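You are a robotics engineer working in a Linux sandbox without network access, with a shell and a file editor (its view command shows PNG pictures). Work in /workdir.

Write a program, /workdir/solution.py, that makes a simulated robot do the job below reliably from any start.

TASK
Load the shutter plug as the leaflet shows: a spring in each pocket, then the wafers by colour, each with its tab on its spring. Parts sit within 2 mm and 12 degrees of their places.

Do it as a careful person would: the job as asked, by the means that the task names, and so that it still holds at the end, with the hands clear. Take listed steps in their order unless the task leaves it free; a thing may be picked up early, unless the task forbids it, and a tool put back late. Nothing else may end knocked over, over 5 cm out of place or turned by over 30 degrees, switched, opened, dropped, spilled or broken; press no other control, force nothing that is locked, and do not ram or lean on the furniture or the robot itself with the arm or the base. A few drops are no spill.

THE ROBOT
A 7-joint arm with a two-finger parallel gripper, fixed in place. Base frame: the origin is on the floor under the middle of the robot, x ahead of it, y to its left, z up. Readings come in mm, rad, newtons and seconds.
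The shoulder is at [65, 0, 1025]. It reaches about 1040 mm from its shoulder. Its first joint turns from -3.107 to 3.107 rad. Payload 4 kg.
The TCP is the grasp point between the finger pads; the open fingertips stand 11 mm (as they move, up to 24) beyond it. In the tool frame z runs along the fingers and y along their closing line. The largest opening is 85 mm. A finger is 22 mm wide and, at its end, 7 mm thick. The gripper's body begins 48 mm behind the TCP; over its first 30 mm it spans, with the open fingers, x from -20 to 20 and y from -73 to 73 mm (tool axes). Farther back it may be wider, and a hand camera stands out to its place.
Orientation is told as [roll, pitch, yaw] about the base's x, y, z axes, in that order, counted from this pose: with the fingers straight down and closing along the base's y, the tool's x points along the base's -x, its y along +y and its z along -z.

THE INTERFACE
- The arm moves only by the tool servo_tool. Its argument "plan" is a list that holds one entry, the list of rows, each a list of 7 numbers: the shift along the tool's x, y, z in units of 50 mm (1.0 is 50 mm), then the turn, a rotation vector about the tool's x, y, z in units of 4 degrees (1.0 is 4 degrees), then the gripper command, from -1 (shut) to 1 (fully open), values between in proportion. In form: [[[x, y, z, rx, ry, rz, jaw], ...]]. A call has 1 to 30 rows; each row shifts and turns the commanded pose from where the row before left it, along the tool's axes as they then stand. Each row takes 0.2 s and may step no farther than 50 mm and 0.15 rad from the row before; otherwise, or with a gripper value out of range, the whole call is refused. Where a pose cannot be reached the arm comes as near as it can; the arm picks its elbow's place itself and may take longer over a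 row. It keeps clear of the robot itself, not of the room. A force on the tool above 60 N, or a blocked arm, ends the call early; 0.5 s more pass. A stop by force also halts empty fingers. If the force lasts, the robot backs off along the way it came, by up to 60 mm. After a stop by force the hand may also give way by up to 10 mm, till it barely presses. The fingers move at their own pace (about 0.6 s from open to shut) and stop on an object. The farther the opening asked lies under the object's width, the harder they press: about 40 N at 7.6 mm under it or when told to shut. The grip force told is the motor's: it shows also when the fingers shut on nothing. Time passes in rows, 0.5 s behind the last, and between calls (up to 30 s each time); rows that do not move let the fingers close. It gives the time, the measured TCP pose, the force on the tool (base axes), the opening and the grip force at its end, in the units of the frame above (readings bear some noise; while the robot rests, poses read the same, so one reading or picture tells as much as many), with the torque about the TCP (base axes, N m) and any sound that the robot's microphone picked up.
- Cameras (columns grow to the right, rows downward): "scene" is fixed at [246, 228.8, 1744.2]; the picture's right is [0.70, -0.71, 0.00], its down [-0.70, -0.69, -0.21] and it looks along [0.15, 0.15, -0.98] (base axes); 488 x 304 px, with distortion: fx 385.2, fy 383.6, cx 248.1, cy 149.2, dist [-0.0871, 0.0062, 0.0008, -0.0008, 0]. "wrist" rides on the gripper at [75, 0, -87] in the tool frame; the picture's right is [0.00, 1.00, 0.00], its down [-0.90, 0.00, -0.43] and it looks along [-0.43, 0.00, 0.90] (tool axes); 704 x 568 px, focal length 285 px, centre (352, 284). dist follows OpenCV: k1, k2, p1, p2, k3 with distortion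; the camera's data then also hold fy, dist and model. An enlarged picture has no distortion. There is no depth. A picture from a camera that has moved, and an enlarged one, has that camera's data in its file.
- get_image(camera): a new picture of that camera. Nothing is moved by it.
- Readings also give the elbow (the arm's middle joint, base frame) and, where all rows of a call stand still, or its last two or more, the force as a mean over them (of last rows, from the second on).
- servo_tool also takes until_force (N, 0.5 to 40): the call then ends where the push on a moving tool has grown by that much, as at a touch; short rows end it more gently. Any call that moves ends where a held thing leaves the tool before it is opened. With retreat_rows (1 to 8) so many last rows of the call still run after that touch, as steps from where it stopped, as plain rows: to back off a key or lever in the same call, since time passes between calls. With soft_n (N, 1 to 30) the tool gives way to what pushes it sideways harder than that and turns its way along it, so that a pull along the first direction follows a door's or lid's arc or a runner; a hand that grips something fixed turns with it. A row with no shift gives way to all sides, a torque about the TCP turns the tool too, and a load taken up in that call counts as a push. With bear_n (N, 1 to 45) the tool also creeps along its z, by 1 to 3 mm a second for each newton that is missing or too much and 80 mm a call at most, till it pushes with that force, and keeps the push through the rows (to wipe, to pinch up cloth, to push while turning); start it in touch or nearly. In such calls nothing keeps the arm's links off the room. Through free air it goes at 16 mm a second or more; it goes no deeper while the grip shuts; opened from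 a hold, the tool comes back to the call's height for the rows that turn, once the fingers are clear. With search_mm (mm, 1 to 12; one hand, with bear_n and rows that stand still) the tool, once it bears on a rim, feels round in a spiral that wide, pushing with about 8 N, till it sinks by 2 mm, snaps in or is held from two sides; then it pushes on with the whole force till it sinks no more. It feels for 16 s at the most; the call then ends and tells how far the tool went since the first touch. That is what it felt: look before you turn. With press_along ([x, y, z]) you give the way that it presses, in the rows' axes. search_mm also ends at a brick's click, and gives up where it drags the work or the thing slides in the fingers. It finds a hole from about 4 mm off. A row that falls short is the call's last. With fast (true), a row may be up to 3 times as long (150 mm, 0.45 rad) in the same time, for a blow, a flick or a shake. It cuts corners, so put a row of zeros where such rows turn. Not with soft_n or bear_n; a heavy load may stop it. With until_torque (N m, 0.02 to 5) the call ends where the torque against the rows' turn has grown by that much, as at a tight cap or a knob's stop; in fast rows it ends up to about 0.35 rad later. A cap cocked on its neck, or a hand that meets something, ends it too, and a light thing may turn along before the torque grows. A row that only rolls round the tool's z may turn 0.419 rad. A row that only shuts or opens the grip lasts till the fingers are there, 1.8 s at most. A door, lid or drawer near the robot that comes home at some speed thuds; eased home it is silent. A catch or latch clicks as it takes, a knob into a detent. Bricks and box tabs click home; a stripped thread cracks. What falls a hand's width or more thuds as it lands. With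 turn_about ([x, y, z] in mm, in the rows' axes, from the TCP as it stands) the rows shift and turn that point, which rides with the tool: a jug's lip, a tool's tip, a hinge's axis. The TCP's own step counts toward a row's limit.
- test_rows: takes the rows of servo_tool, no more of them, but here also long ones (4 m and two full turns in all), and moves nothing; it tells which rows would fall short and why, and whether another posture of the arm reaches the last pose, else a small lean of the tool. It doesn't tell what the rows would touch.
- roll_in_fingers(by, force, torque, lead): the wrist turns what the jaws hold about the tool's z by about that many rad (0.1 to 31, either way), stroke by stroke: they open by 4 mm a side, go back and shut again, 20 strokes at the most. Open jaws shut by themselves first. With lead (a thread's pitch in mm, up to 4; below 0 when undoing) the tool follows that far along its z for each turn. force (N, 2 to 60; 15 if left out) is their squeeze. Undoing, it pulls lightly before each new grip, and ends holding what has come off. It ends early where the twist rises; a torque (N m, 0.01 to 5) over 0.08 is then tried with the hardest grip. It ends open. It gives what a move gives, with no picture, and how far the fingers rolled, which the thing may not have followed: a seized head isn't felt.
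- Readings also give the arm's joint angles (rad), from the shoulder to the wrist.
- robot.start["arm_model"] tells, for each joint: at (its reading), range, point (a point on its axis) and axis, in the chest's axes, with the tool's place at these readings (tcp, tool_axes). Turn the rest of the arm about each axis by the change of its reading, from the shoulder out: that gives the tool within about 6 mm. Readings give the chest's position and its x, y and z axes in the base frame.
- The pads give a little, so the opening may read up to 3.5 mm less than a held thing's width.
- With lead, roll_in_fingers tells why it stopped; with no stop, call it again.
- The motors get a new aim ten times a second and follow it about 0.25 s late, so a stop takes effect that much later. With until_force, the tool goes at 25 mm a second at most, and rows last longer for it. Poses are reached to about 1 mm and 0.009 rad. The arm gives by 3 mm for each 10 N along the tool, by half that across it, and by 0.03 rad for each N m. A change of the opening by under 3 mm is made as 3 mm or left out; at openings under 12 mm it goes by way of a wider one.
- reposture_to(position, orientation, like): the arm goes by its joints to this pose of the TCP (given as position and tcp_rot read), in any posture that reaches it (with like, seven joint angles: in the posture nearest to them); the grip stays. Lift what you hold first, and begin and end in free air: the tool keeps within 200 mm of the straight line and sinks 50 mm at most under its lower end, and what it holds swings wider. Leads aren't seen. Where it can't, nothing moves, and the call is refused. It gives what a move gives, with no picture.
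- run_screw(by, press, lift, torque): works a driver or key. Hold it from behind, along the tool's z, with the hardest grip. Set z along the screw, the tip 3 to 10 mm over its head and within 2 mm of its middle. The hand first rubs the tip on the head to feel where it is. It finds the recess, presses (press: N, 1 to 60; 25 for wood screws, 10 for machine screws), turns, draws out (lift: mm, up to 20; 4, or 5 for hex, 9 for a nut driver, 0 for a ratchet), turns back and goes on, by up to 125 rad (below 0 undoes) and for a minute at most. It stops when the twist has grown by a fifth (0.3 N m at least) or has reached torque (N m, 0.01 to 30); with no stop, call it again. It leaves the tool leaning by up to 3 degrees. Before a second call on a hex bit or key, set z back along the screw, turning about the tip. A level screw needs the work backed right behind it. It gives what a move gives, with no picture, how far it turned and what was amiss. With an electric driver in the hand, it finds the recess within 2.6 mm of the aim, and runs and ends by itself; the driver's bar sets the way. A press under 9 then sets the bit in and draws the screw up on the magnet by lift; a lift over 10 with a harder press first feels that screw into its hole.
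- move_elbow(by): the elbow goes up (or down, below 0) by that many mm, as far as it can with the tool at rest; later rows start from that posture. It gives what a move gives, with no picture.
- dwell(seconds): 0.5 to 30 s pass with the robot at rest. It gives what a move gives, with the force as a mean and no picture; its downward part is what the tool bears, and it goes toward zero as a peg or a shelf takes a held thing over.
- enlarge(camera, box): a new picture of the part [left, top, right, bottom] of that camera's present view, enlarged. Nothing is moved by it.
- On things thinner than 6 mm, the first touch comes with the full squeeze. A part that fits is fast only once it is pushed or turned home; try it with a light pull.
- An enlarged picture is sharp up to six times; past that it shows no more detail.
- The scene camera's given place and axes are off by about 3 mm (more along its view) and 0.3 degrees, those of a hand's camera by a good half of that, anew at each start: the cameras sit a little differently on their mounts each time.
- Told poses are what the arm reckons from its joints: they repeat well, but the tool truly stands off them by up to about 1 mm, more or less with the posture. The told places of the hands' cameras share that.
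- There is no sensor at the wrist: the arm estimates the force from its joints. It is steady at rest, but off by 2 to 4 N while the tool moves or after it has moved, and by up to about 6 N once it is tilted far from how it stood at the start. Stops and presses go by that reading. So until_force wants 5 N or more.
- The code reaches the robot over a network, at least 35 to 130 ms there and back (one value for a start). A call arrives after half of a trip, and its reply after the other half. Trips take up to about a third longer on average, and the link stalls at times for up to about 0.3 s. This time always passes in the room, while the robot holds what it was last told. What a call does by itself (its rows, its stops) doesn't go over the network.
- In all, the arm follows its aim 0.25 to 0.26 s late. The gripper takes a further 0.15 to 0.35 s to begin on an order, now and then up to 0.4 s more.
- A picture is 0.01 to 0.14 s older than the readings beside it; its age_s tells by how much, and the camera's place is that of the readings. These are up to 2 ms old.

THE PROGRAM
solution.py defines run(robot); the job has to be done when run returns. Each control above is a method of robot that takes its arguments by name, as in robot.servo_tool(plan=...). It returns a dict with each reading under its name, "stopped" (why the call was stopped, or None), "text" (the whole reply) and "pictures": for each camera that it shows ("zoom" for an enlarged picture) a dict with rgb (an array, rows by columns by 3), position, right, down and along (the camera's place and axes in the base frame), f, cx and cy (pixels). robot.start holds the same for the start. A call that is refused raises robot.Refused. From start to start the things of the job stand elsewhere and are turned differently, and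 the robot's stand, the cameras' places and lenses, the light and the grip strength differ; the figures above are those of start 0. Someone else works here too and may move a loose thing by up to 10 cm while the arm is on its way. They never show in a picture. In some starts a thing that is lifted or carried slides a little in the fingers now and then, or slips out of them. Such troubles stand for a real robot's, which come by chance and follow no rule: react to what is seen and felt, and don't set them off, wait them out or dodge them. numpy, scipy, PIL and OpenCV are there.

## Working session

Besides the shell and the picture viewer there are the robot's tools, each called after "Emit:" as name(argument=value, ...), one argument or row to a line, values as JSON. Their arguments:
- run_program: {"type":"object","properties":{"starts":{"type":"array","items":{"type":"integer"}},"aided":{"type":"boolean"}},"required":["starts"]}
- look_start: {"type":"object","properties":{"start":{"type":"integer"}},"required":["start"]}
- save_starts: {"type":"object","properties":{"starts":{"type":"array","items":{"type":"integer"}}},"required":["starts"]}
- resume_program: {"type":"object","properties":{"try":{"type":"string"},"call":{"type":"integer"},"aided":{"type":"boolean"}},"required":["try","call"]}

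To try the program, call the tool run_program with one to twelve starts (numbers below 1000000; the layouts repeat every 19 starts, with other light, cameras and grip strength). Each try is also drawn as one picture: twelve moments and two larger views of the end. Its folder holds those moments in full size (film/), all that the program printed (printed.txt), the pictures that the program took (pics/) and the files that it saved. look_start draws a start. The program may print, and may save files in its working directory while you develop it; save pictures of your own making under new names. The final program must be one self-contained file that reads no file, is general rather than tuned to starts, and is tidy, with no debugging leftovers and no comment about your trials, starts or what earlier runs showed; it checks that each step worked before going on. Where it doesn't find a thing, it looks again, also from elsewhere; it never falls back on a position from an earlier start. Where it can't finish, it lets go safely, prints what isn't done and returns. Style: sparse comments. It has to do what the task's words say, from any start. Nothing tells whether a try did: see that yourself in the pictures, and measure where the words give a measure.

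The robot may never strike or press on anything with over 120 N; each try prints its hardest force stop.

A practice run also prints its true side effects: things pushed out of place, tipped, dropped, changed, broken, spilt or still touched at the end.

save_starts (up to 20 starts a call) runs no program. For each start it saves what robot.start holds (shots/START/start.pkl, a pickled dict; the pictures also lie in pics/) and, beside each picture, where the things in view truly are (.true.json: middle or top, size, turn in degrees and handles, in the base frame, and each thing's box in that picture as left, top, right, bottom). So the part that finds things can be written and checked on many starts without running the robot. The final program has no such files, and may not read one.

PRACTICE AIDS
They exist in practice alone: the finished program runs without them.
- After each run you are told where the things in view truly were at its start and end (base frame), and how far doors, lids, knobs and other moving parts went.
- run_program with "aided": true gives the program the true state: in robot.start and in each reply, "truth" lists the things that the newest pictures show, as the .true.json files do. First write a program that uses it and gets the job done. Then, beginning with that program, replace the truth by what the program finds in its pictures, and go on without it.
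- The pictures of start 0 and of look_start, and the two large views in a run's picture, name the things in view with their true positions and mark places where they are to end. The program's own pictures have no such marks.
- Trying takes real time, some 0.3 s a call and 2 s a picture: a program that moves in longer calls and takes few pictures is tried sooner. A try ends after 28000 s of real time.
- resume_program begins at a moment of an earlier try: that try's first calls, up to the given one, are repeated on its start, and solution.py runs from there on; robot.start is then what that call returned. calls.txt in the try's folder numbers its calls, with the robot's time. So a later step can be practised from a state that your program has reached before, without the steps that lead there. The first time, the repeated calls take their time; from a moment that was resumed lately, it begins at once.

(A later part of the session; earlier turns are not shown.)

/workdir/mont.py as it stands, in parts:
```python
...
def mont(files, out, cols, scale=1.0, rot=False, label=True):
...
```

```bash
cd /workdir && sed -n "1501,1830p" solution.py
```

```text
        arm.touch((0, 0, 2), over[2] - tips[2] + 4, False)
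        x, _, z = ((body - arm.p) @ arm.R).T
        self.held = np.array([(x.max() + x.min()) / 2, 0, max(z.max(), TIP)])

    def best_wafer_grip(self, things, body, turn):
        """The best grip: (depth, place of the tips, width, yaw, pinched parts: 0 sides, 1 ends, 2 faces)."""
        grips = []
        for axis, square, x in product(range(3), (-90, 90), range(-12, 13, 2)):
            if abs(turn[2, axis]) < 0.75:
                yaw = bearing(turn[:, axis]) + square
                depth, tips, width = self.grip_from_above(things, body, yaw, x, axis == 2)
                # The narrow ends slip from under the fingertips unless these reach well past them.
                depth -= 2.5 * (axis == 1)
                merit = (3 * np.clip(depth - 1.2, -9, 0) + min(depth, 8) / 4 + (0, -2, 1)[axis] - abs(x + 2) / 8
                         + turn[:, 1] @ down(yaw)[:, 0] / 2 + self.chance.uniform(0, 0.1 * self.misses))
                grips.append((merit, depth, tips, width, yaw, axis))
        return max(grips, key=lambda grip: grip[0])[1:]

    def drag_wafer(self, things, body):
        """Draws a wafer away from what keeps the fingers from it, with the shut fingertips pressed on it."""
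        arm, top = self.arm, body[body[:, 2] > body[:, 2].max() - 3].mean(0)
        walls = cKDTree(things[things[:, 2] > top[2], :2])
        room = lambda points, most: min(walls.query(points[:, :2])[0].min(), most)
        pad = np.array([(u, v, 0) for u in range(-11, 12, 2) for v in range(-7, 8, 2)])
        plans = []
        for yaw, x, (u, v) in product(range(0, 360, 15), (0, 8, -8), ((1, 0), (-1, 0), (0, 1), (0, -1))):
            R = down(yaw)
            if self.can_work(top, yaw):
                clear = min(room(top + (pad + [s * u - x, s * v, 0]) @ R.T, 2.5) for s in (0, 10, 20))
                gain = sum(room(body + R @ [s * u, s * v, 0], 10) for s in (4, 10, 20))
                merit = 20 * clear + gain - abs(x) / 4 + self.chance.uniform(0, self.misses)
                plans.append((merit, clear, yaw, x, u, v))
        _, clear, yaw, x, u, v = max(plans)
        if clear < 1.5:
            raise Missed('the fingers have no room at the wafer')
        arm.jaw = -1.0
        self.move(top + 30 * UP, [x, 0, TIP], yaw)
        arm.align([x, 0, TIP], top + 12 * UP)
        arm.touch((0, 0, 2), 20)
        if arm.at([0, 0, TIP])[2] > body[:, 2].max() + 2.5:
            raise Missed('something is in the way of the fingers')
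        arm.shift(0, 0, 1)
        for _ in range(4):
            if arm.shift(5 * u, 5 * v, 0, 2) @ [u, v, 0] > 2.5:
                break
        arm.shift(0, 0, -15, 5)
        return top + down(yaw) @ [12 * u, 12 * v, 0]

    def regrip_flat(self, middle, side):
        """Lays a wafer that is held flat on the cradle's plate, its top overhanging, and takes it anew aslant.

        Its top lies toward that side of the tool's x. Gives its lower end's place in the tool.
        """
        arm, along = self.arm, rz(self.yaw)[:, 0]
        on_edge = [middle + side * (11 - OVERHANG), 0, TIP]
        self.move(self.ledge + 14 * UP, on_edge, self.yaw + 90 - 90 * side)
        arm.align(on_edge, self.ledge + 6 * UP)
        arm.touch((0, 0, 2), 12)
        foot = arm.at(on_edge) + (22 - OVERHANG) * along + UP
        arm.grip(22)
        on_edge = [9.5 - OVERHANG, 0, TIP]
        self.move(self.ledge + 14 * UP, on_edge, self.yaw, LEAN - 92)
        arm.align(on_edge, self.ledge + 6 * UP)
        arm.touch((1, 0, 2), 12)
        arm.grip(9)
        self.check_hold(14.0, 1.5)
        foot = arm.R.T @ (foot - arm.p) * [1, 0, 1]
        arm.shift(-4, 0, -10)
        return foot

    def shift_wafer(self, things, body, turn, place, heading):
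        """Brings a loose wafer one step nearer to standing free; gives its new place."""
        arm = self.arm
        depth, tips, width, yaw, pinch = self.best_wafer_grip(things, body, turn)
        if depth < 0.8:
            return self.drag_wafer(things, body)
        self.reach_round(body, tips, width, yaw)
        top, body, middle = turn[:, 1] @ arm.R, (body - arm.p) @ arm.R, self.held[0]
        if pinch == 2:
            arm.grip(0)
        holds = 1.2 < arm.gap < width + 2 if pinch == 2 else arm.pinch(width)
        tilt = np.degrees(np.arctan2(top[0], -top[2]))
        if not holds or arm.shift(0, 0, -8)[2] < -5:
            arm.grip(arm.gap + 10)
            raise Missed('the fingers do not hold the wafer')
        if pinch == 0 and abs(arm.gap - 14) < 1 and abs(abs(tilt) - 90) < 10 and abs(middle) < 6:
            foot, lean = self.regrip_flat(middle, np.sign(tilt)), LEAN
        else:
            lean = min(tilt, LEAN) if -35 < tilt < (110 if pinch else 50) else LEAN if abs(tilt) > 135 else 0
            lean *= pinch != 1
            up = down(heading, lean)[2]
            lowest = min((body @ up).min(), CORNER @ up, CORNER * [-1, 1, 1] @ up)
            foot = (body.mean(0) + up * (lowest - body.mean(0) @ up)) * [1, 0, 1]
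        self.set_down(place, foot, heading, lean)
        return place

    def loose_wafer(self, spot, slot):
        """(top, direction of the tab) once the slot's wafer at this spot stands ready to be taken, or None."""
        free = None
        for _ in range(10):
            self.arm.unwind()
            found = self.sight_wafer(np.append(spot[:2], self.bench + 15), 12, [CODE[slot]])
            if found is None:
                if free:
                    self.survey(spot)
                return None
            things, body, turn = found
            self.spots = []
            if turn[2, 1] > 0.985:
                if self.grip_from_above(things, body, bearing(-side_of(slot) * turn[:, 0]), 4, True)[0] > WAFER_GRIP:
                    return (body - WAFER @ turn.T)[0] + 11 * turn[:, 1], turn[:, 0]
            free = free or self.free_place()
            spot = self.shift_wafer(things, body, turn, *free)
        raise Missed('the wafer does not stand up')

    def clear_plug(self):
        """Takes away a wafer that lies on the plug or its cradle; False if there is none."""
        found = self.sight_wafer(self.place(3, 0, 0), 36, CODE, self.plug[2] - 3)
        if found:
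            self.spots.insert(0, self.shift_wafer(*found, *self.free_place()))
        return bool(found)

    def fetch_wafer(self, slot):
        """Takes up the slot's wafer by its faces; gives the place of its lower end in the tool."""
        arm, offset = self.arm, np.array([4.0, 0, TIP - WAFER_GRIP])
        found, stale = None, self.rack is not None
        while found is None:
            loose = bool(self.spots)
            if loose:
                self.dismissed.append(self.spots.pop(0))
                found = self.loose_wafer(self.dismissed[-1], slot)
            else:
                found = self.racked_wafer(CODE[slot])
                if found or self.spots:
                    continue
                if stale:
                    self.rack, stale = None, False
                else:
                    self.survey_on(f'{CODE[slot]} wafer')
        self.dismissed = []
        top, tab = found
        on_wood = top[2] < self.bench + 26
        if on_wood:
            top[2] = self.bench + 22
        self.move(top + (WAFER_GRIP + 9) * UP, offset, bearing(-side_of(slot) * tab))
        seen, share = wafer_from_side(arm.look(top), top, arm.R, on_wood)
        if share > (0.35 if on_wood else 0.5) and np.linalg.norm(seen - top) < 3.5:
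            top = seen
        elif not loose:
            self.askew.append(top)
            raise Missed('the wafer is not where it was')
        arm.align(offset, top + (WAFER_GRIP + 4) * UP)
        if not arm.lower(7, WAFER_GRIP - 3):
            raise Missed('something is in the way of the fingers')
        held = self.held = arm.R.T @ (top - 22 * UP - arm.p) * [1, 0, 1]
        arm.grip(0)
        self.check_hold(2.0)
        arm.shift(0, 0, -15, 3, 0)
        return held

    def seat_wafer(self, slot, held):
        """Sets the wafer's end into its slot, as far as the fingers clear the others, and lets it down."""
        arm = self.arm
        goal = lambda: self.place((slot - 2.5) * PITCH, -0.17 - 0.28 * side_of(slot), 17.5)
        self.move(goal() + 8 * UP, held, self.yaw - 90)
        self.check_hold(2.0)
        self.follow_plug(arm.look(self.place((slot - 2.5) * PITCH, 0, 10)))
        tries = [(0, 0), (0.6, 0), (-0.6, 0), (0, 0.5), (0, -0.5), (1.2, 0), (-1.2, 0)]
        for _ in range(len(tries)):
            arm.align(held + [*tries[0], 0], goal())
            if arm.lower(*np.diff(np.round(np.linspace(0, self.tips_over_seat() - 2, 6)))):
                arm.shift(0, 0, -2)
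                arm.grip(AJAR)
                arm.shift(0, 0, -14, 4)
                return self.press_down(slot)
            if arm.at(held)[2] < self.plug[2] + 7:
                # It stands on the spring: a stroke sets that upright, and the next try keeps farther from it.
                arm.stroke(2 * side_of(slot))
                held = held + [0.6 * side_of(slot), 0, 0]
            else:
                tries.pop(0)
            arm.shift(0, 0, -round(goal()[2] - arm.at(held)[2] + 2))
            self.check_hold(2.0)
        raise Missed('the wafer does not go into its slot')

    def seat_of(self, slot):
        return self.place((slot - 2.5) * PITCH, 0, WAFER_SEAT)

    def tips_over_seat(self):
        return self.arm.at([0, 0, TIP])[2] - self.plug[2] - WAFER_SEAT

    def press_down(self, slot):
        """Brings the shut fingertips down to where a seated wafer's top is, in case it has stuck on its way."""
        arm = self.arm
        arm.grip(0)
        for _ in range(3):
            way = round(self.tips_over_seat() - 0.3)
            if way < 1 or arm.lower(*[3] * (way // 3), *[1] * (way % 3)):
                break
            # Drawing its top toward the tab levers its foot off the pocket's floor.
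            arm.stroke(3 * side_of(slot))
        stuck = self.tips_over_seat() > 1.6
        arm.shift(0, 0, -20, 5, 0)
        if stuck:
            return self.unseat_wafer(slot)
        self.seated.add(slot)
        self.open = [other for other in self.open if other != slot]

    def press_again(self, slot):
        self.move(self.seat_of(slot) + 19 * UP, [4, 0, TIP], self.yaw - 90)
        self.press_down(slot)

    def press_raised(self):
        """Presses down a wafer that is seen to stand higher than the others; False if there is none."""
        view = self.look_down(self.place(0, 0, 11), CLOSE_LOOK, self.yaw, 150, (0, -130))
        ends = wafer_ends(view, self.plug, self.yaw)
        if ends.max() < np.median(ends) + 1.2:
            return False
        slot = int(ends.argmax())
        self.seated.discard(slot)
        self.presses += 1
        if self.presses > 4:
            raise Unfinished('a wafer stays too high')
        self.press_again(slot)
        return True

    def pull_wafer(self, top, yaw, x=0):
        """Takes a wafer that is not right out of the plug or the rack, at the tool's x, and sets it on the bench."""
        arm, offset = self.arm, np.array([x, 0, TIP])
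        place, heading = self.free_place()
        arm.grip(9)
        self.move(top + 26 * UP, offset, yaw - 90)
        arm.align(offset, top + 20 * UP)
        arm.touch((0, 0, 2), 40)
        self.held = offset + [0, 0, 20]
        arm.grip(0)
        self.check_hold(2.0)
        arm.shift(0, 0, -30, 3, 0)
        self.set_down(place, self.held, heading)
        self.spots.insert(0, place)

    def unseat_wafer(self, slot):
        """Pulls a wafer out of the plug, with the fingers clear of its spring."""
        self.seated.discard(slot)
        self.felt.discard(slot)
        self.pull_wafer(self.seat_of(slot), self.yaw, 5 * side_of(slot))

    def push_home(self):
        """Pushes the plug back by its blue end if it has slid along its cradle; False if it has not."""
        arm, way = self.arm, round((self.cradle - self.plug) @ rz(self.yaw)[:, 0])
        if way < 2 or self.pushes > 4:
            return False
        self.pushes += 1
        arm.jaw, start = -1.0, self.place(BLUE_END - 4, 0, 0)
        self.move(start + 24 * UP, CORNER, self.yaw)
        arm.align(CORNER, start + 18 * UP)
        if not arm.lower(6, 6, 6):
            raise Missed('something is in the way of the fingers')
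        arm.touch((-1, 0, 0), way + 4, False)
        arm.shift(3, 0, 0)
        arm.shift(0, 0, -25, 5, 0)
        return True

    def next_wafer(self):
        """Loads one more wafer, or takes out one that is wrong; False when all are in or a spring is missing."""
        view, plug = self.inspect(self.yaw - 90)
        pockets = pocket_states(view, plug, self.yaw, range(6), self.wood)
        states = slot_states(view, plug, self.yaw, pockets)
        self.open = [slot for slot in range(6) if states[slot] is None]
        self.seated -= set(self.open)
        self.right = {slot for slot in self.seated if slot in self.right or states[slot] == (CODE[slot], True)}
        odd = any(states[slot] != ((CODE[slot], True) if slot in self.seated else None) for slot in range(6))
        if (odd or 'perched' in pockets.values()) and self.clear_plug():
            return True
        for slot in range(6):
            if states[slot] not in (None, (CODE[slot], True)) and slot not in self.right:
                self.unseat_wafer(slot)
                return True
            if states[slot] and slot not in self.seated:
                self.press_again(slot)
                return True
        sound = lambda slot: pockets[slot] == 'filled' or pockets[slot] == 'perched' and slot in self.felt
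        self.empty = [slot for slot in self.open if not sound(slot)]
        if self.empty:
            return False
        if self.push_home():
            return True
        if not self.open:
            return self.press_raised()
        self.seat_wafer(self.open[0], self.fetch_wafer(self.open[0]))
        return True

    def work(self):
        self.repeat(self.get_bearings)
        self.repeat(self.next_spring)
        self.repeat(lambda: self.measure_plug(self.yaw - 90, 20))
        for _ in range(3):
            self.search_for(patches, 16, tiles_round(100, -60))
            self.repeat(self.next_wafer)
            if not self.empty:
                return
            self.search_for(glints, 10, tiles_round(0, -60))
            self.repeat(self.next_spring)
        raise Unfinished('the springs do not stay in')

    def withdraw(self):
        """Leaves the hand empty and well above the bench."""
        for step in (self.let_go, lambda: self.arm.rise(READY[2])):
            try:
                step()
            except (Missed, ValueError, self.robot.Refused) as problem:
                print('While withdrawing:', problem)


def run(robot):
    job = Job(robot)
    try:
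        job.work()
        print('Done: six springs and six wafers are in.')
    except Exception as problem:
        springs = [slot + 1 for slot in sorted(job.empty)]
        wafers = [slot + 1 for slot in range(6) if slot not in job.seated]
        print(f'Not done ({problem}). Counted from the blue end, springs {springs} and wafers {wafers} are not in.')
    job.withdraw()
```

Emit:
run_program(
  starts=[9012,9013,9014,9015,9016,9017,9018,9019,9020,9021,9022,9023],
)

```text
start 9012: the program ran to its end; ended at 675 s after 413 calls; force stops 0; side effects: none; picture: runs/092_start9012/film.png
truly, at the start (base frame, mm): brass wafer middle [522.0, 232.0, 763.0], turned -61.0 degrees; brass wafer middle [509.0, 256.0, 763.0], turned -61.0 degrees; spring holder middle [460.0, 453.0, 750.0], turned -45.0 degrees; shutter plug middle [601.0, 354.0, 776.0], turned -45.0 degrees
truly, at the end (base frame, mm): wafer spring middle [606.0, 337.0, 778.0], turned 9.0 degrees; copper wafer middle [608.0, 348.0, 778.0], turned -45.0 degrees; wafer spring middle [597.0, 346.0, 778.0], turned 148.0 degrees; brass wafer middle [611.0, 342.0, 778.0], turned 136.0 degrees; wafer spring middle [603.0, 362.0, 778.0], turned -68.0 degrees; steel wafer middle [602.0, 351.0, 778.0], turned 135.0 degrees; wafer spring middle [588.0, 355.0, 778.0], turned -23.0 degrees; steel wafer middle [599.0, 357.0, 779.0], turned -44.0 degrees; wafer spring middle [613.0, 353.0, 778.0], turned 25.0 degrees; copper wafer middle [590.0, 366.0, 778.0], turned -44.0 degrees; wafer spring middle [594.0, 371.0, 778.0], turned 40.0 degrees; brass wafer middle [593.0, 360.0, 778.0], turned 135.0 degrees; wafer holder middle [542.0, 194.0, 749.0], turned -61.0 degrees; shutter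 plug middle [601.0, 354.0, 776.0], turned -45.0 degrees; spring holder middle [460.0, 453.0, 750.0], turned -45.0 degrees
Done: six springs and six wafers are in.

start 9013: the program ran to its end; ended at 856 s after 530 calls; force stops 0; side effects: none; picture: runs/092_start9013/film.png
truly, at the start (base frame, mm): copper wafer middle [476.0, 252.0, 763.0], turned -48.0 degrees; brass wafer middle [401.0, 335.0, 763.0], turned -48.0 degrees; steel wafer middle [438.0, 293.0, 763.0], turned -48.0 degrees; steel wafer middle [420.0, 314.0, 763.0], turned -48.0 degrees; copper wafer middle [457.0, 272.0, 763.0], turned -48.0 degrees; brass wafer middle [382.0, 356.0, 763.0], turned -48.0 degrees; spring holder middle [354.0, 559.0, 750.0], turned -45.0 degrees
truly, at the end (base frame, mm): wafer spring middle [507.0, 459.0, 778.0], turned 133.0 degrees; copper wafer middle [502.0, 454.0, 778.0], turned -45.0 degrees; wafer spring middle [498.0, 468.0, 778.0], turned 90.0 degrees; brass wafer middle [505.0, 448.0, 778.0], turned 134.0 degrees; wafer spring middle [482.0, 461.0, 778.0], turned -169.0 degrees; steel wafer middle [496.0, 457.0, 778.0], turned 135.0 degrees; wafer spring middle [491.0, 452.0, 778.0], turned -28.0 degrees; steel wafer middle [493.0, 463.0, 778.0], turned -45.0 degrees; wafer spring middle [489.0, 477.0, 778.0], turned 146.0 degrees; copper wafer middle [484.0, 473.0, 778.0], turned -45.0 degrees; wafer spring middle [500.0, 443.0, 778.0], turned 120.0 degrees; brass wafer middle [487.0, 466.0, 778.0], turned 135.0 degrees; wafer holder middle [427.0, 303.0, 749.0], turned -48.0 degrees; shutter plug middle [495.0, 460.0, 776.0], turned -45.0 degrees; leaflet middle [669.0, 514.0, 873.0], turned -38.0 degrees; spring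 holder middle [354.0, 559.0, 750.0], turned -45.0 degrees
Trying again: stopped in row 4: the held thing left the tool; the commanded pose is now the measured one
Trying again: stopped in row 19: the held thing left the tool; the commanded pose is now the measured one
Done: six springs and six wafers are in.

start 9014: the program ran to its end; ended at 898 s after 525 calls; force stops 0; side effects: none; picture: runs/092_start9014/film.png
truly, at the start (base frame, mm): copper wafer middle [621.0, 317.0, 763.0], turned -13.0 degrees; brass wafer middle [512.0, 342.0, 763.0], turned -13.0 degrees; steel wafer middle [567.0, 329.0, 763.0], turned -13.0 degrees; copper wafer middle [594.0, 323.0, 763.0], turned -13.0 degrees; brass wafer middle [485.0, 348.0, 763.0], turned -13.0 degrees; spring holder middle [388.0, 405.0, 750.0], turned -34.0 degrees; wafer holder middle [553.0, 331.0, 749.0], turned -13.0 degrees; shutter plug middle [530.0, 495.0, 776.0], turned -45.0 degrees
truly, at the end (base frame, mm): wafer spring middle [524.0, 512.0, 778.0], turned 120.0 degrees; copper wafer middle [538.0, 489.0, 778.0], turned -45.0 degrees; wafer spring middle [536.0, 478.0, 778.0], turned 165.0 degrees; brass wafer middle [541.0, 482.0, 779.0], turned 135.0 degrees; wafer spring middle [533.0, 503.0, 778.0], turned -60.0 degrees; steel wafer middle [532.0, 492.0, 778.0], turned 135.0 degrees; wafer spring middle [543.0, 494.0, 778.0], turned 82.0 degrees; steel wafer middle [529.0, 498.0, 778.0], turned -43.0 degrees; wafer spring middle [518.0, 496.0, 778.0], turned 164.0 degrees; copper wafer middle [520.0, 507.0, 778.0], turned -45.0 degrees; wafer spring middle [527.0, 487.0, 778.0], turned -89.0 degrees; brass wafer middle [522.0, 501.0, 778.0], turned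 135.0 degrees; wafer holder middle [552.0, 331.0, 749.0], turned -13.0 degrees; shutter plug middle [530.0, 495.0, 776.0], turned -45.0 degrees; spring holder middle [388.0, 404.0, 750.0], turned -33.0 degrees; leaflet middle [622.0, 702.0, 873.0], turned -55.0 degrees
Done: six springs and six wafers are in.

start 9015: the program ran to its end; ended at 728 s after 430 calls; force stops 0; side effects: none; picture: runs/092_start9015/film.png
truly, at the start (base frame, mm): copper wafer middle [546.0, 269.0, 763.0], turned -39.0 degrees; brass wafer middle [458.0, 339.0, 763.0], turned -39.0 degrees; steel wafer middle [502.0, 304.0, 763.0], turned -39.0 degrees; steel wafer middle [480.0, 321.0, 763.0], turned -39.0 degrees; copper wafer middle [524.0, 286.0, 763.0], turned -39.0 degrees; brass wafer middle [437.0, 356.0, 763.0], turned -39.0 degrees; spring holder middle [354.0, 559.0, 750.0], turned -45.0 degrees
truly, at the end (base frame, mm): wafer spring middle [507.0, 458.0, 778.0], turned 122.0 degrees; copper wafer middle [502.0, 454.0, 778.0], turned -45.0 degrees; wafer spring middle [482.0, 461.0, 778.0], turned -46.0 degrees; brass wafer middle [505.0, 447.0, 778.0], turned 135.0 degrees; wafer spring middle [500.0, 443.0, 778.0], turned -29.0 degrees; steel wafer middle [496.0, 456.0, 778.0], turned 135.0 degrees; wafer spring middle [491.0, 452.0, 778.0], turned -109.0 degrees; steel wafer middle [493.0, 463.0, 778.0], turned -45.0 degrees; wafer spring middle [498.0, 468.0, 778.0], turned -89.0 degrees; copper wafer middle [484.0, 472.0, 778.0], turned -45.0 degrees; wafer spring middle [489.0, 477.0, 778.0], turned -30.0 degrees; brass wafer middle [487.0, 466.0, 778.0], turned 135.0 degrees; wafer holder middle [490.0, 311.0, 749.0],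 turned -39.0 degrees; shutter plug middle [495.0, 459.0, 776.0], turned -45.0 degrees; spring holder middle [354.0, 559.0, 750.0], turned -45.0 degrees
Done: six springs and six wafers are in.

start 9016: the program ran to its end; ended at 703 s after 420 calls; force stops 0; side effects: none; picture: runs/092_start9016/film.png
truly, at the start (base frame, mm): copper wafer middle [697.0, 199.0, 763.0], turned -42.0 degrees; brass wafer middle [614.0, 275.0, 763.0], turned -42.0 degrees; steel wafer middle [655.0, 237.0, 763.0], turned -42.0 degrees; steel wafer middle [635.0, 256.0, 763.0], turned -42.0 degrees; copper wafer middle [676.0, 218.0, 763.0], turned -42.0 degrees; brass wafer middle [593.0, 293.0, 763.0], turned -42.0 degrees; spring holder middle [354.0, 488.0, 750.0], turned -45.0 degrees; shutter plug middle [495.0, 389.0, 776.0], turned -45.0 degrees; leaflet middle [597.0, 523.0, 873.0], turned -48.0 degrees
truly, at the end (base frame, mm): wafer spring middle [483.0, 390.0, 778.0], turned 38.0 degrees; copper wafer middle [503.0, 383.0, 778.0], turned -46.0 degrees; wafer spring middle [498.0, 396.0, 778.0], turned -58.0 degrees; brass wafer middle [506.0, 376.0, 779.0], turned 135.0 degrees; wafer spring middle [507.0, 387.0, 778.0], turned 60.0 degrees; steel wafer middle [496.0, 385.0, 778.0], turned 135.0 degrees; wafer spring middle [501.0, 372.0, 778.0], turned 167.0 degrees; steel wafer middle [494.0, 392.0, 778.0], turned -45.0 degrees; wafer spring middle [492.0, 381.0, 778.0], turned 30.0 degrees; copper wafer middle [484.0, 401.0, 778.0], turned -45.0 degrees; wafer spring middle [489.0, 405.0, 778.0], turned 68.0 degrees; brass wafer middle [487.0, 395.0, 778.0], turned 135.0 degrees; shutter plug middle [495.0, 388.0, 776.0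], turned -45.0 degrees; wafer holder middle [646.0, 243.0, 749.0], turned -43.0 degrees; leaflet middle [597.0, 523.0, 873.0], turned -48.0 degrees; spring holder middle [354.0, 488.0, 750.0], turned -45.0 degrees
Done: six springs and six wafers are in.

start 9017: the program ran to its end; ended at 713 s after 442 calls; force stops 0; side effects: none; picture: runs/092_start9017/film.png
truly, at the start (base frame, mm): brass wafer middle [415.0, 168.0, 763.0], turned -18.0 degrees; brass wafer middle [388.0, 177.0, 763.0], turned -18.0 degrees; spring holder middle [283.0, 488.0, 750.0], turned -45.0 degrees; shutter plug middle [424.0, 389.0, 776.0], turned -45.0 degrees; leaflet middle [565.0, 588.0, 873.0], turned -53.0 degrees
truly, at the end (base frame, mm): wafer spring middle [430.0, 372.0, 778.0], turned 90.0 degrees; copper wafer middle [432.0, 383.0, 778.0], turned -44.0 degrees; wafer spring middle [421.0, 381.0, 778.0], turned 161.0 degrees; brass wafer middle [435.0, 376.0, 779.0], turned 137.0 degrees; wafer spring middle [437.0, 388.0, 778.0], turned -91.0 degrees; steel wafer middle [425.0, 386.0, 778.0], turned 136.0 degrees; wafer spring middle [411.0, 390.0, 778.0], turned 86.0 degrees; steel wafer middle [423.0, 392.0, 778.0], turned -45.0 degrees; wafer spring middle [427.0, 397.0, 778.0], turned -94.0 degrees; copper wafer middle [414.0, 401.0, 778.0], turned -45.0 degrees; wafer spring middle [418.0, 406.0, 778.0], turned 0.0 degrees; brass wafer middle [416.0, 395.0, 778.0], turned 135.0 degrees; shutter plug middle [424.0, 389.0, 776.0], turned -45.0 degrees; wafer holder middle [455.0, 154.0, 749.0], turned -18.0 degrees; spring holder middle [283.0, 488.0, 750.0], turned -45.0 degrees; leaflet middle [565.0, 588.0, 873.0], turned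 -53.0 degrees
Done: six springs and six wafers are in.

start 9018: the program ran to its end; ended at 702 s after 432 calls; force stops 0; side effects: none; picture: runs/092_start9018/film.png
truly, at the start (base frame, mm): copper wafer middle [669.0, 127.0, 763.0], turned -28.0 degrees; steel wafer middle [620.0, 154.0, 763.0], turned -28.0 degrees; wafer spring middle [298.0, 436.0, 746.0], turned -130.0 degrees; wafer spring middle [381.0, 412.0, 746.0], turned -119.0 degrees; copper wafer middle [644.0, 140.0, 763.0], turned -28.0 degrees; wafer holder middle [607.0, 159.0, 749.0], turned -28.0 degrees
truly, at the end (base frame, mm): wafer spring middle [542.0, 353.0, 778.0], turned -173.0 degrees; copper wafer middle [538.0, 348.0, 779.0], turned -45.0 degrees; wafer spring middle [527.0, 346.0, 778.0], turned -112.0 degrees; brass wafer middle [540.0, 342.0, 778.0], turned 135.0 degrees; wafer spring middle [524.0, 371.0, 778.0], turned 120.0 degrees; steel wafer middle [531.0, 351.0, 778.0], turned 135.0 degrees; wafer spring middle [517.0, 355.0, 778.0], turned -135.0 degrees; steel wafer middle [528.0, 357.0, 778.0], turned -45.0 degrees; wafer spring middle [533.0, 362.0, 778.0], turned -48.0 degrees; copper wafer middle [519.0, 366.0, 779.0], turned -45.0 degrees; wafer spring middle [536.0, 337.0, 778.0], turned 117.0 degrees; brass wafer middle [522.0, 360.0, 778.0], turned 135.0 degrees; shutter plug middle [530.0, 354.0, 776.0], turned -45.0 degrees; wafer holder middle [607.0, 159.0, 749.0], turned -28.0 degrees; spring holder middle [389.0, 453.0, 750.0], turned -45.0 degrees; leaflet middle [602.0, 571.0, 873.0], turned -47.0 degrees
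Done: six springs and six wafers are in.

start 9019: the program ran to its end; ended at 903 s after 575 calls; force stops 0; side effects: none; picture: runs/092_start9019/film.png
truly, at the start (base frame, mm): copper wafer middle [585.0, 181.0, 763.0], turned -76.0 degrees; brass wafer middle [558.0, 290.0, 763.0], turned -76.0 degrees; steel wafer middle [572.0, 236.0, 763.0], turned -76.0 degrees; steel wafer middle [565.0, 263.0, 763.0], turned -76.0 degrees; copper wafer middle [578.0, 208.0, 763.0], turned -76.0 degrees; brass wafer middle [551.0, 317.0, 763.0], turned -76.0 degrees; wafer holder middle [567.0, 249.0, 749.0], turned -76.0 degrees; shutter plug middle [424.0, 389.0, 776.0], turned -45.0 degrees
truly, at the end (base frame, mm): wafer spring middle [411.0, 391.0, 778.0], turned 60.0 degrees; copper wafer middle [431.0, 384.0, 778.0], turned -45.0 degrees; wafer spring middle [436.0, 389.0, 778.0], turned 90.0 degrees; brass wafer middle [434.0, 377.0, 778.0], turned 135.0 degrees; wafer spring middle [429.0, 373.0, 778.0], turned -61.0 degrees; steel wafer middle [425.0, 386.0, 779.0], turned 136.0 degrees; wafer spring middle [427.0, 398.0, 778.0], turned -172.0 degrees; steel wafer middle [422.0, 393.0, 778.0], turned -45.0 degrees; wafer spring middle [420.0, 381.0, 778.0], turned 153.0 degrees; copper wafer middle [413.0, 402.0, 778.0], turned -45.0 degrees; wafer spring middle [418.0, 406.0, 778.0], turned -3.0 degrees; brass wafer middle [416.0, 395.0, 778.0], turned 135.0 degrees; shutter plug middle [424.0, 389.0, 776.0], turned -45.0 degrees; wafer holder middle [566.0, 248.0, 749.0], turned -75.0 degrees; spring holder middle [283.0, 488.0, 750.0], turned -45.0 degrees; leaflet middle [611.0, 517.0, 873.0], turned -48.0 degrees
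Trying again: the wafer is not where it was
Done: six springs and six wafers are in.

start 9020: the program ran to its end; ended at 777 s after 480 calls; force stops 0; side effects: none; picture: runs/092_start9020/film.png
truly, at the start (base frame, mm): wafer spring middle [231.0, 501.0, 746.0], turned -148.0 degrees; copper wafer middle [502.0, 188.0, 763.0], turned -29.0 degrees; wafer spring middle [260.0, 467.0, 742.0], turned -24.0 degrees; brass wafer middle [404.0, 243.0, 763.0], turned -29.0 degrees; steel wafer middle [453.0, 215.0, 763.0], turned -29.0 degrees; steel wafer middle [428.0, 229.0, 763.0], turned -29.0 degrees; copper wafer middle [477.0, 202.0, 763.0], turned -29.0 degrees; wafer holder middle [440.0, 221.0, 749.0], turned -29.0 degrees; shutter plug middle [460.0, 354.0, 776.0], turned -45.0 degrees; spring holder middle [319.0, 456.0, 750.0], turned -45.0 degrees
truly, at the end (base frame, mm): wafer spring middle [456.0, 346.0, 778.0], turned -148.0 degrees; copper wafer middle [467.0, 348.0, 778.0], turned -45.0 degrees; wafer spring middle [465.0, 337.0, 778.0], turned -61.0 degrees; brass wafer middle [470.0, 341.0, 779.0], turned 135.0 degrees; wafer spring middle [462.0, 362.0, 778.0], turned -93.0 degrees; steel wafer middle [460.0, 351.0, 778.0], turned 134.0 degrees; wafer spring middle [446.0, 355.0, 778.0], turned 12.0 degrees; steel wafer middle [458.0, 357.0, 778.0], turned -45.0 degrees; wafer spring middle [453.0, 371.0, 778.0], turned 151.0 degrees; copper wafer middle [449.0, 366.0, 778.0], turned -45.0 degrees; wafer spring middle [472.0, 353.0, 778.0], turned -104.0 degrees; brass wafer middle [451.0, 360.0, 778.0], turned 135.0 degrees; wafer holder middle [447.0, 217.0, 749.0], turned -29.0 degrees; shutter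 plug middle [459.0, 354.0, 776.0], turned -45.0 degrees; spring holder middle [319.0, 456.0, 750.0], turned -45.0 degrees; leaflet middle [584.0, 556.0, 873.0], turned -43.0 degrees
Done: six springs and six wafers are in.

start 9021: the program ran to its end; ended at 673 s after 412 calls; force stops 0; side effects: none; picture: runs/092_start9021/film.png
truly, at the start (base frame, mm): wafer spring middle [245.0, 435.0, 746.0], turned -101.0 degrees; copper wafer middle [494.0, 129.0, 763.0], turned -31.0 degrees; wafer spring middle [227.0, 418.0, 746.0], turned -177.0 degrees; brass wafer middle [398.0, 187.0, 763.0], turned -31.0 degrees; wafer spring middle [337.0, 493.0, 746.0], turned 49.0 degrees; steel wafer middle [446.0, 158.0, 763.0], turned -31.0 degrees; wafer spring middle [309.0, 411.0, 746.0], turned 70.0 degrees; steel wafer middle [422.0, 173.0, 763.0], turned -31.0 degrees; wafer spring middle [301.0, 387.0, 746.0], turned -99.0 degrees; copper wafer middle [470.0, 144.0, 763.0], turned -31.0 degrees; wafer holder middle [433.0, 164.0, 749.0], turned -31.0 degrees; shutter plug middle [460.0, 354.0, 776.0], turned -45.0 degrees; spring holder middle [318.0, 453.0, 750.0], turned -45.0 degrees; leaflet middle [551.0, 513.0, 873.0], turned -48.0 degrees
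truly, at the end (base frame, mm): wafer spring middle [447.0, 355.0, 778.0], turned -90.0 degrees; copper wafer middle [467.0, 348.0, 778.0], turned -45.0 degrees; wafer spring middle [472.0, 353.0, 778.0], turned -146.0 degrees; brass wafer middle [469.0, 342.0, 778.0], turned 135.0 degrees; wafer spring middle [453.0, 371.0, 778.0], turned 50.0 degrees; steel wafer middle [460.0, 351.0, 778.0], turned 135.0 degrees; wafer spring middle [462.0, 362.0, 778.0], turned 133.0 degrees; steel wafer middle [458.0, 357.0, 779.0], turned -44.0 degrees; wafer spring middle [465.0, 337.0, 778.0], turned -95.0 degrees; copper wafer middle [448.0, 366.0, 778.0], turned -45.0 degrees; wafer spring middle [456.0, 346.0, 778.0], turned 154.0 degrees; brass wafer middle [451.0, 360.0, 778.0], turned 135.0 degrees; wafer holder middle [432.0, 165.0, 749.0], turned -31.0 degrees; shutter plug middle [459.0, 354.0, 776.0], turned -45.0 degrees; leaflet middle [551.0, 513.0, 873.0], turned -48.0 degrees; spring holder middle [318.0, 453.0, 750.0], turned -45.0 degrees
Done: six springs and six wafers are in.

start 9022: the program ran to its end; ended at 793 s after 483 calls; force stops 0; side effects: none; picture: runs/092_start9022/film.png
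truly, at the start (base frame, mm): spring holder middle [309.0, 372.0, 750.0], turned -41.0 degrees; shutter plug middle [460.0, 424.0, 776.0], turned -45.0 degrees
truly, at the end (base frame, mm): wafer spring middle [472.0, 423.0, 778.0], turned 120.0 degrees; copper wafer middle [467.0, 419.0, 779.0], turned -45.0 degrees; wafer spring middle [447.0, 426.0, 778.0], turned 120.0 degrees; brass wafer middle [470.0, 412.0, 779.0], turned 135.0 degrees; wafer spring middle [456.0, 417.0, 778.0], turned 106.0 degrees; steel wafer middle [461.0, 421.0, 778.0], turned 135.0 degrees; wafer spring middle [463.0, 432.0, 778.0], turned -58.0 degrees; steel wafer middle [458.0, 427.0, 778.0], turned -45.0 degrees; wafer spring middle [454.0, 441.0, 778.0], turned -96.0 degrees; copper wafer middle [449.0, 437.0, 778.0], turned -45.0 degrees; wafer spring middle [465.0, 407.0, 778.0], turned -134.0 degrees; brass wafer middle [451.0, 430.0, 778.0], turned 135.0 degrees; shutter plug middle [460.0, 424.0, 776.0], turned -45.0 degrees; spring holder middle [309.0, 372.0, 750.0], turned -41.0 degrees; wafer holder middle [663.0, 369.0, 749.0], turned -43.0 degrees
Done: six springs and six wafers are in.

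start 9023: the program ran to its end; ended at 1375 s after 875 calls; force stops 0; side effects: none; picture: runs/092_start9023/film.png
truly, at the start (base frame, mm): spring holder middle [389.0, 523.0, 750.0], turned -45.0 degrees; shutter plug middle [530.0, 424.0, 776.0], turned -45.0 degrees
truly, at the end (base frame, mm): wafer spring middle [517.0, 427.0, 778.0], turned 75.0 degrees; copper wafer middle [537.0, 419.0, 779.0], turned -45.0 degrees; wafer spring middle [527.0, 417.0, 778.0], turned 166.0 degrees; brass wafer middle [540.0, 413.0, 778.0], turned 135.0 degrees; wafer spring middle [542.0, 424.0, 778.0], turned 14.0 degrees; steel wafer middle [528.0, 428.0, 778.0], turned -45.0 degrees; wafer spring middle [533.0, 433.0, 778.0], turned 141.0 degrees; steel wafer middle [531.0, 422.0, 779.0], turned 135.0 degrees; wafer spring middle [535.0, 408.0, 778.0], turned -130.0 degrees; copper wafer middle [519.0, 437.0, 779.0], turned -45.0 degrees; brass wafer middle [522.0, 431.0, 778.0], turned 135.0 degrees; shutter plug middle [530.0, 425.0, 776.0], turned -45.0 degrees; wafer holder middle [672.0, 293.0, 749.0], turned -26.0 degrees; spring holder middle [389.0, 523.0, 750.0], turned -45.0 degrees
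Trying again: stopped in row 8: the held thing left the tool; the commanded pose is now the measured one
Trying again: the fingers do not hold the part
Trying again: the fingers do not hold the part
Trying again: stopped in row 7: the held thing left the tool; the commanded pose is now the measured one
Trying again: the fingers do not hold the part
Done: six springs and six wafers are in.
```

```bash
cd /workdir && python3 -c "
import glob, mont, cv2
fs=[sorted(glob.glob(d+'/pics/*zoom*.png'))[-2] for d in sorted(glob.glob('runs/092_*'))]
ims=[]
for f in fs:
    i=cv2.imread(f); cv2.putText(i,f.split('/')[1][-4:],(5,40),0,1.2,(0,255,255),2); ims.append(i)
mont.mont(ims,'/tmp/m.png',4,0.6)
"; cat runs/092_*/printed.txt | sed 's/stopped in row [0-9]*: //' | sort | uniq -c; ls runs/092_start9020/pics/*.png | xargs -n1 basename | tr '\n' ' '; cat /tmp/sheet.py; head -5 runs/092_start9020/calls.txt | cut -c1-300
```

```text
     12 Done: six springs and six wafers are in.
      3 Trying again: the fingers do not hold the part
      4 Trying again: the held thing left the tool; the commanded pose is now the measured one
      1 Trying again: the wafer is not where it was
000_scene.png 000_wrist.png 001_wrist.png 002_scene.png 007_zoom.png 009_zoom.png 013_wrist.png 014_zoom.png 018_zoom.png 020_zoom.png 023_wrist.png 025_zoom.png 028_zoom.png 030_zoom.png 046_zoom.png 060_zoom.png 063_zoom.png 078_zoom.png 092_zoom.png 095_zoom.png 111_zoom.png 124_zoom.png 126_zoom.png 139_zoom.png 149_zoom.png 152_zoom.png 154_zoom.png 169_zoom.png 182_zoom.png 184_zoom.png 187_wrist.png 189_zoom.png 220_zoom.png 245_zoom.png 259_zoom.png 271_zoom.png 274_zoom.png 276_zoom.png 278_zoom.png 280_wrist.png 283_zoom.png 285_zoom.png 287_zoom.png 289_zoom.png 291_zoom.png 294_zoom.png 302_zoom.png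 332_zoom.png 334_zoom.png 337_zoom.png 348_zoom.png 378_zoom.png 380_zoom.png 383_zoom.png 393_zoom.png 416_zoom.png 418_zoom.png 422_zoom.png 430_zoom.png 451_zoom.png 453_zoom.png 456_zoom.png 467_zoom.png 490_zoom.png 492_zoom.png 495_zoom.png 505_zoom.png 528_zoom.png 530_zoom.png import sys,glob,re
from PIL import Image, ImageDraw
d=sys.argv[1]; a,b=int(sys.argv[2]),int(sys.argv[3]); cols=int(sys.argv[4]) if len(sys.argv)>4 else 5
fs=sorted(glob.glob(d+'/pics/*.png'),key=lambda f:int(re.search(r'(\d+)_\w+\.png',f).group(1)))
fs=[f for f in fs if a<=int(re.search(r'(\d+)_\w+\.png',f).group(1))<=b]
w=1800//cols; h=int(w*568/704)
W=Image.new('RGB',(w*cols,h*((len(fs)+cols-1)//cols)))
for i,f in enumerate(fs):
    im=Image.open(f).resize((w,h)); ImageDraw.Draw(im).text((3,3),f.split('/')[-1],fill='red'); W.paste(im,(w*(i%cols),h*(i//cols)))
W.save('/tmp/m.png'); print([f.split('/')[-1] for f in fs])
1 0.0 s get_image
2 0.1 s get_image
3 1.7 s servo_tool
4 7.3 s reposture_to
5 9.5 s servo_tool
```

View /tmp/m.png

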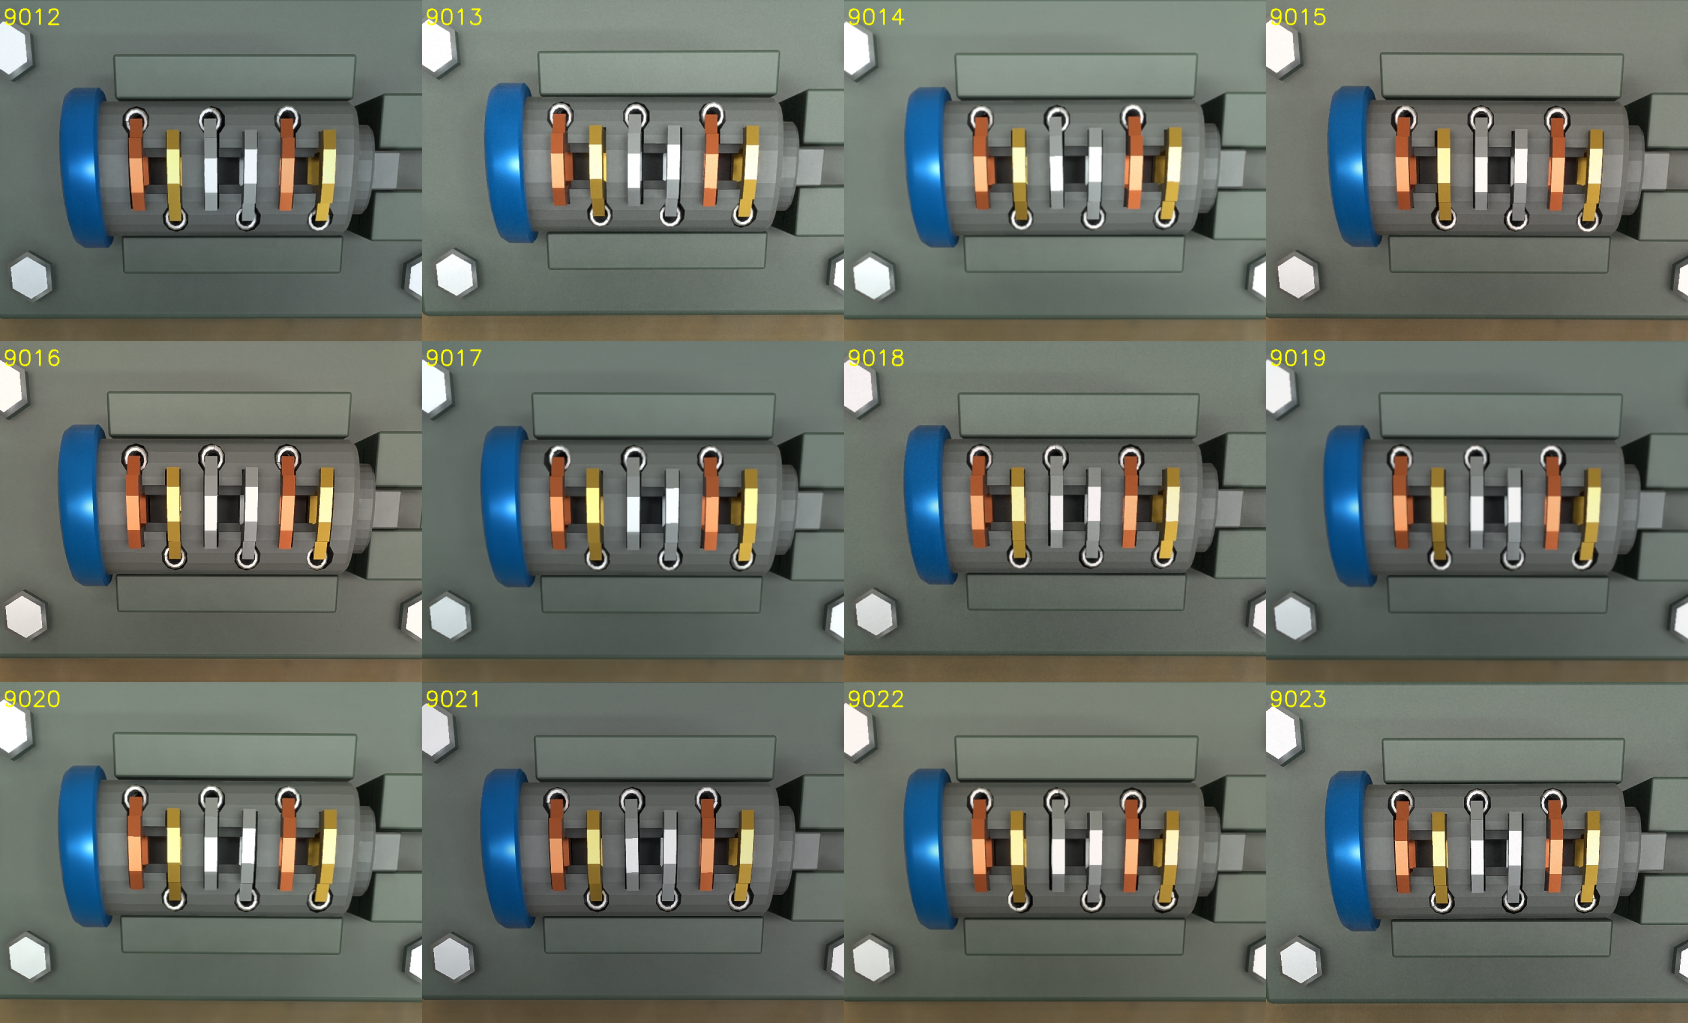

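```bash
cd /workdir && python3 /tmp/sheet.py runs/092_start9020 280 500 6
```

```text
['280_wrist.png', '283_zoom.png', '285_zoom.png', '287_zoom.png', '289_zoom.png', '291_zoom.png', '294_zoom.png', '302_zoom.png', '332_zoom.png', '334_zoom.png', '337_zoom.png', '348_zoom.png', '378_zoom.png', '380_zoom.png', '383_zoom.png', '393_zoom.png', '416_zoom.png', '418_zoom.png', '422_zoom.png', '430_zoom.png', '451_zoom.png', '453_zoom.png', '456_zoom.png', '467_zoom.png', '490_zoom.png', '492_zoom.png', '495_zoom.png']
```

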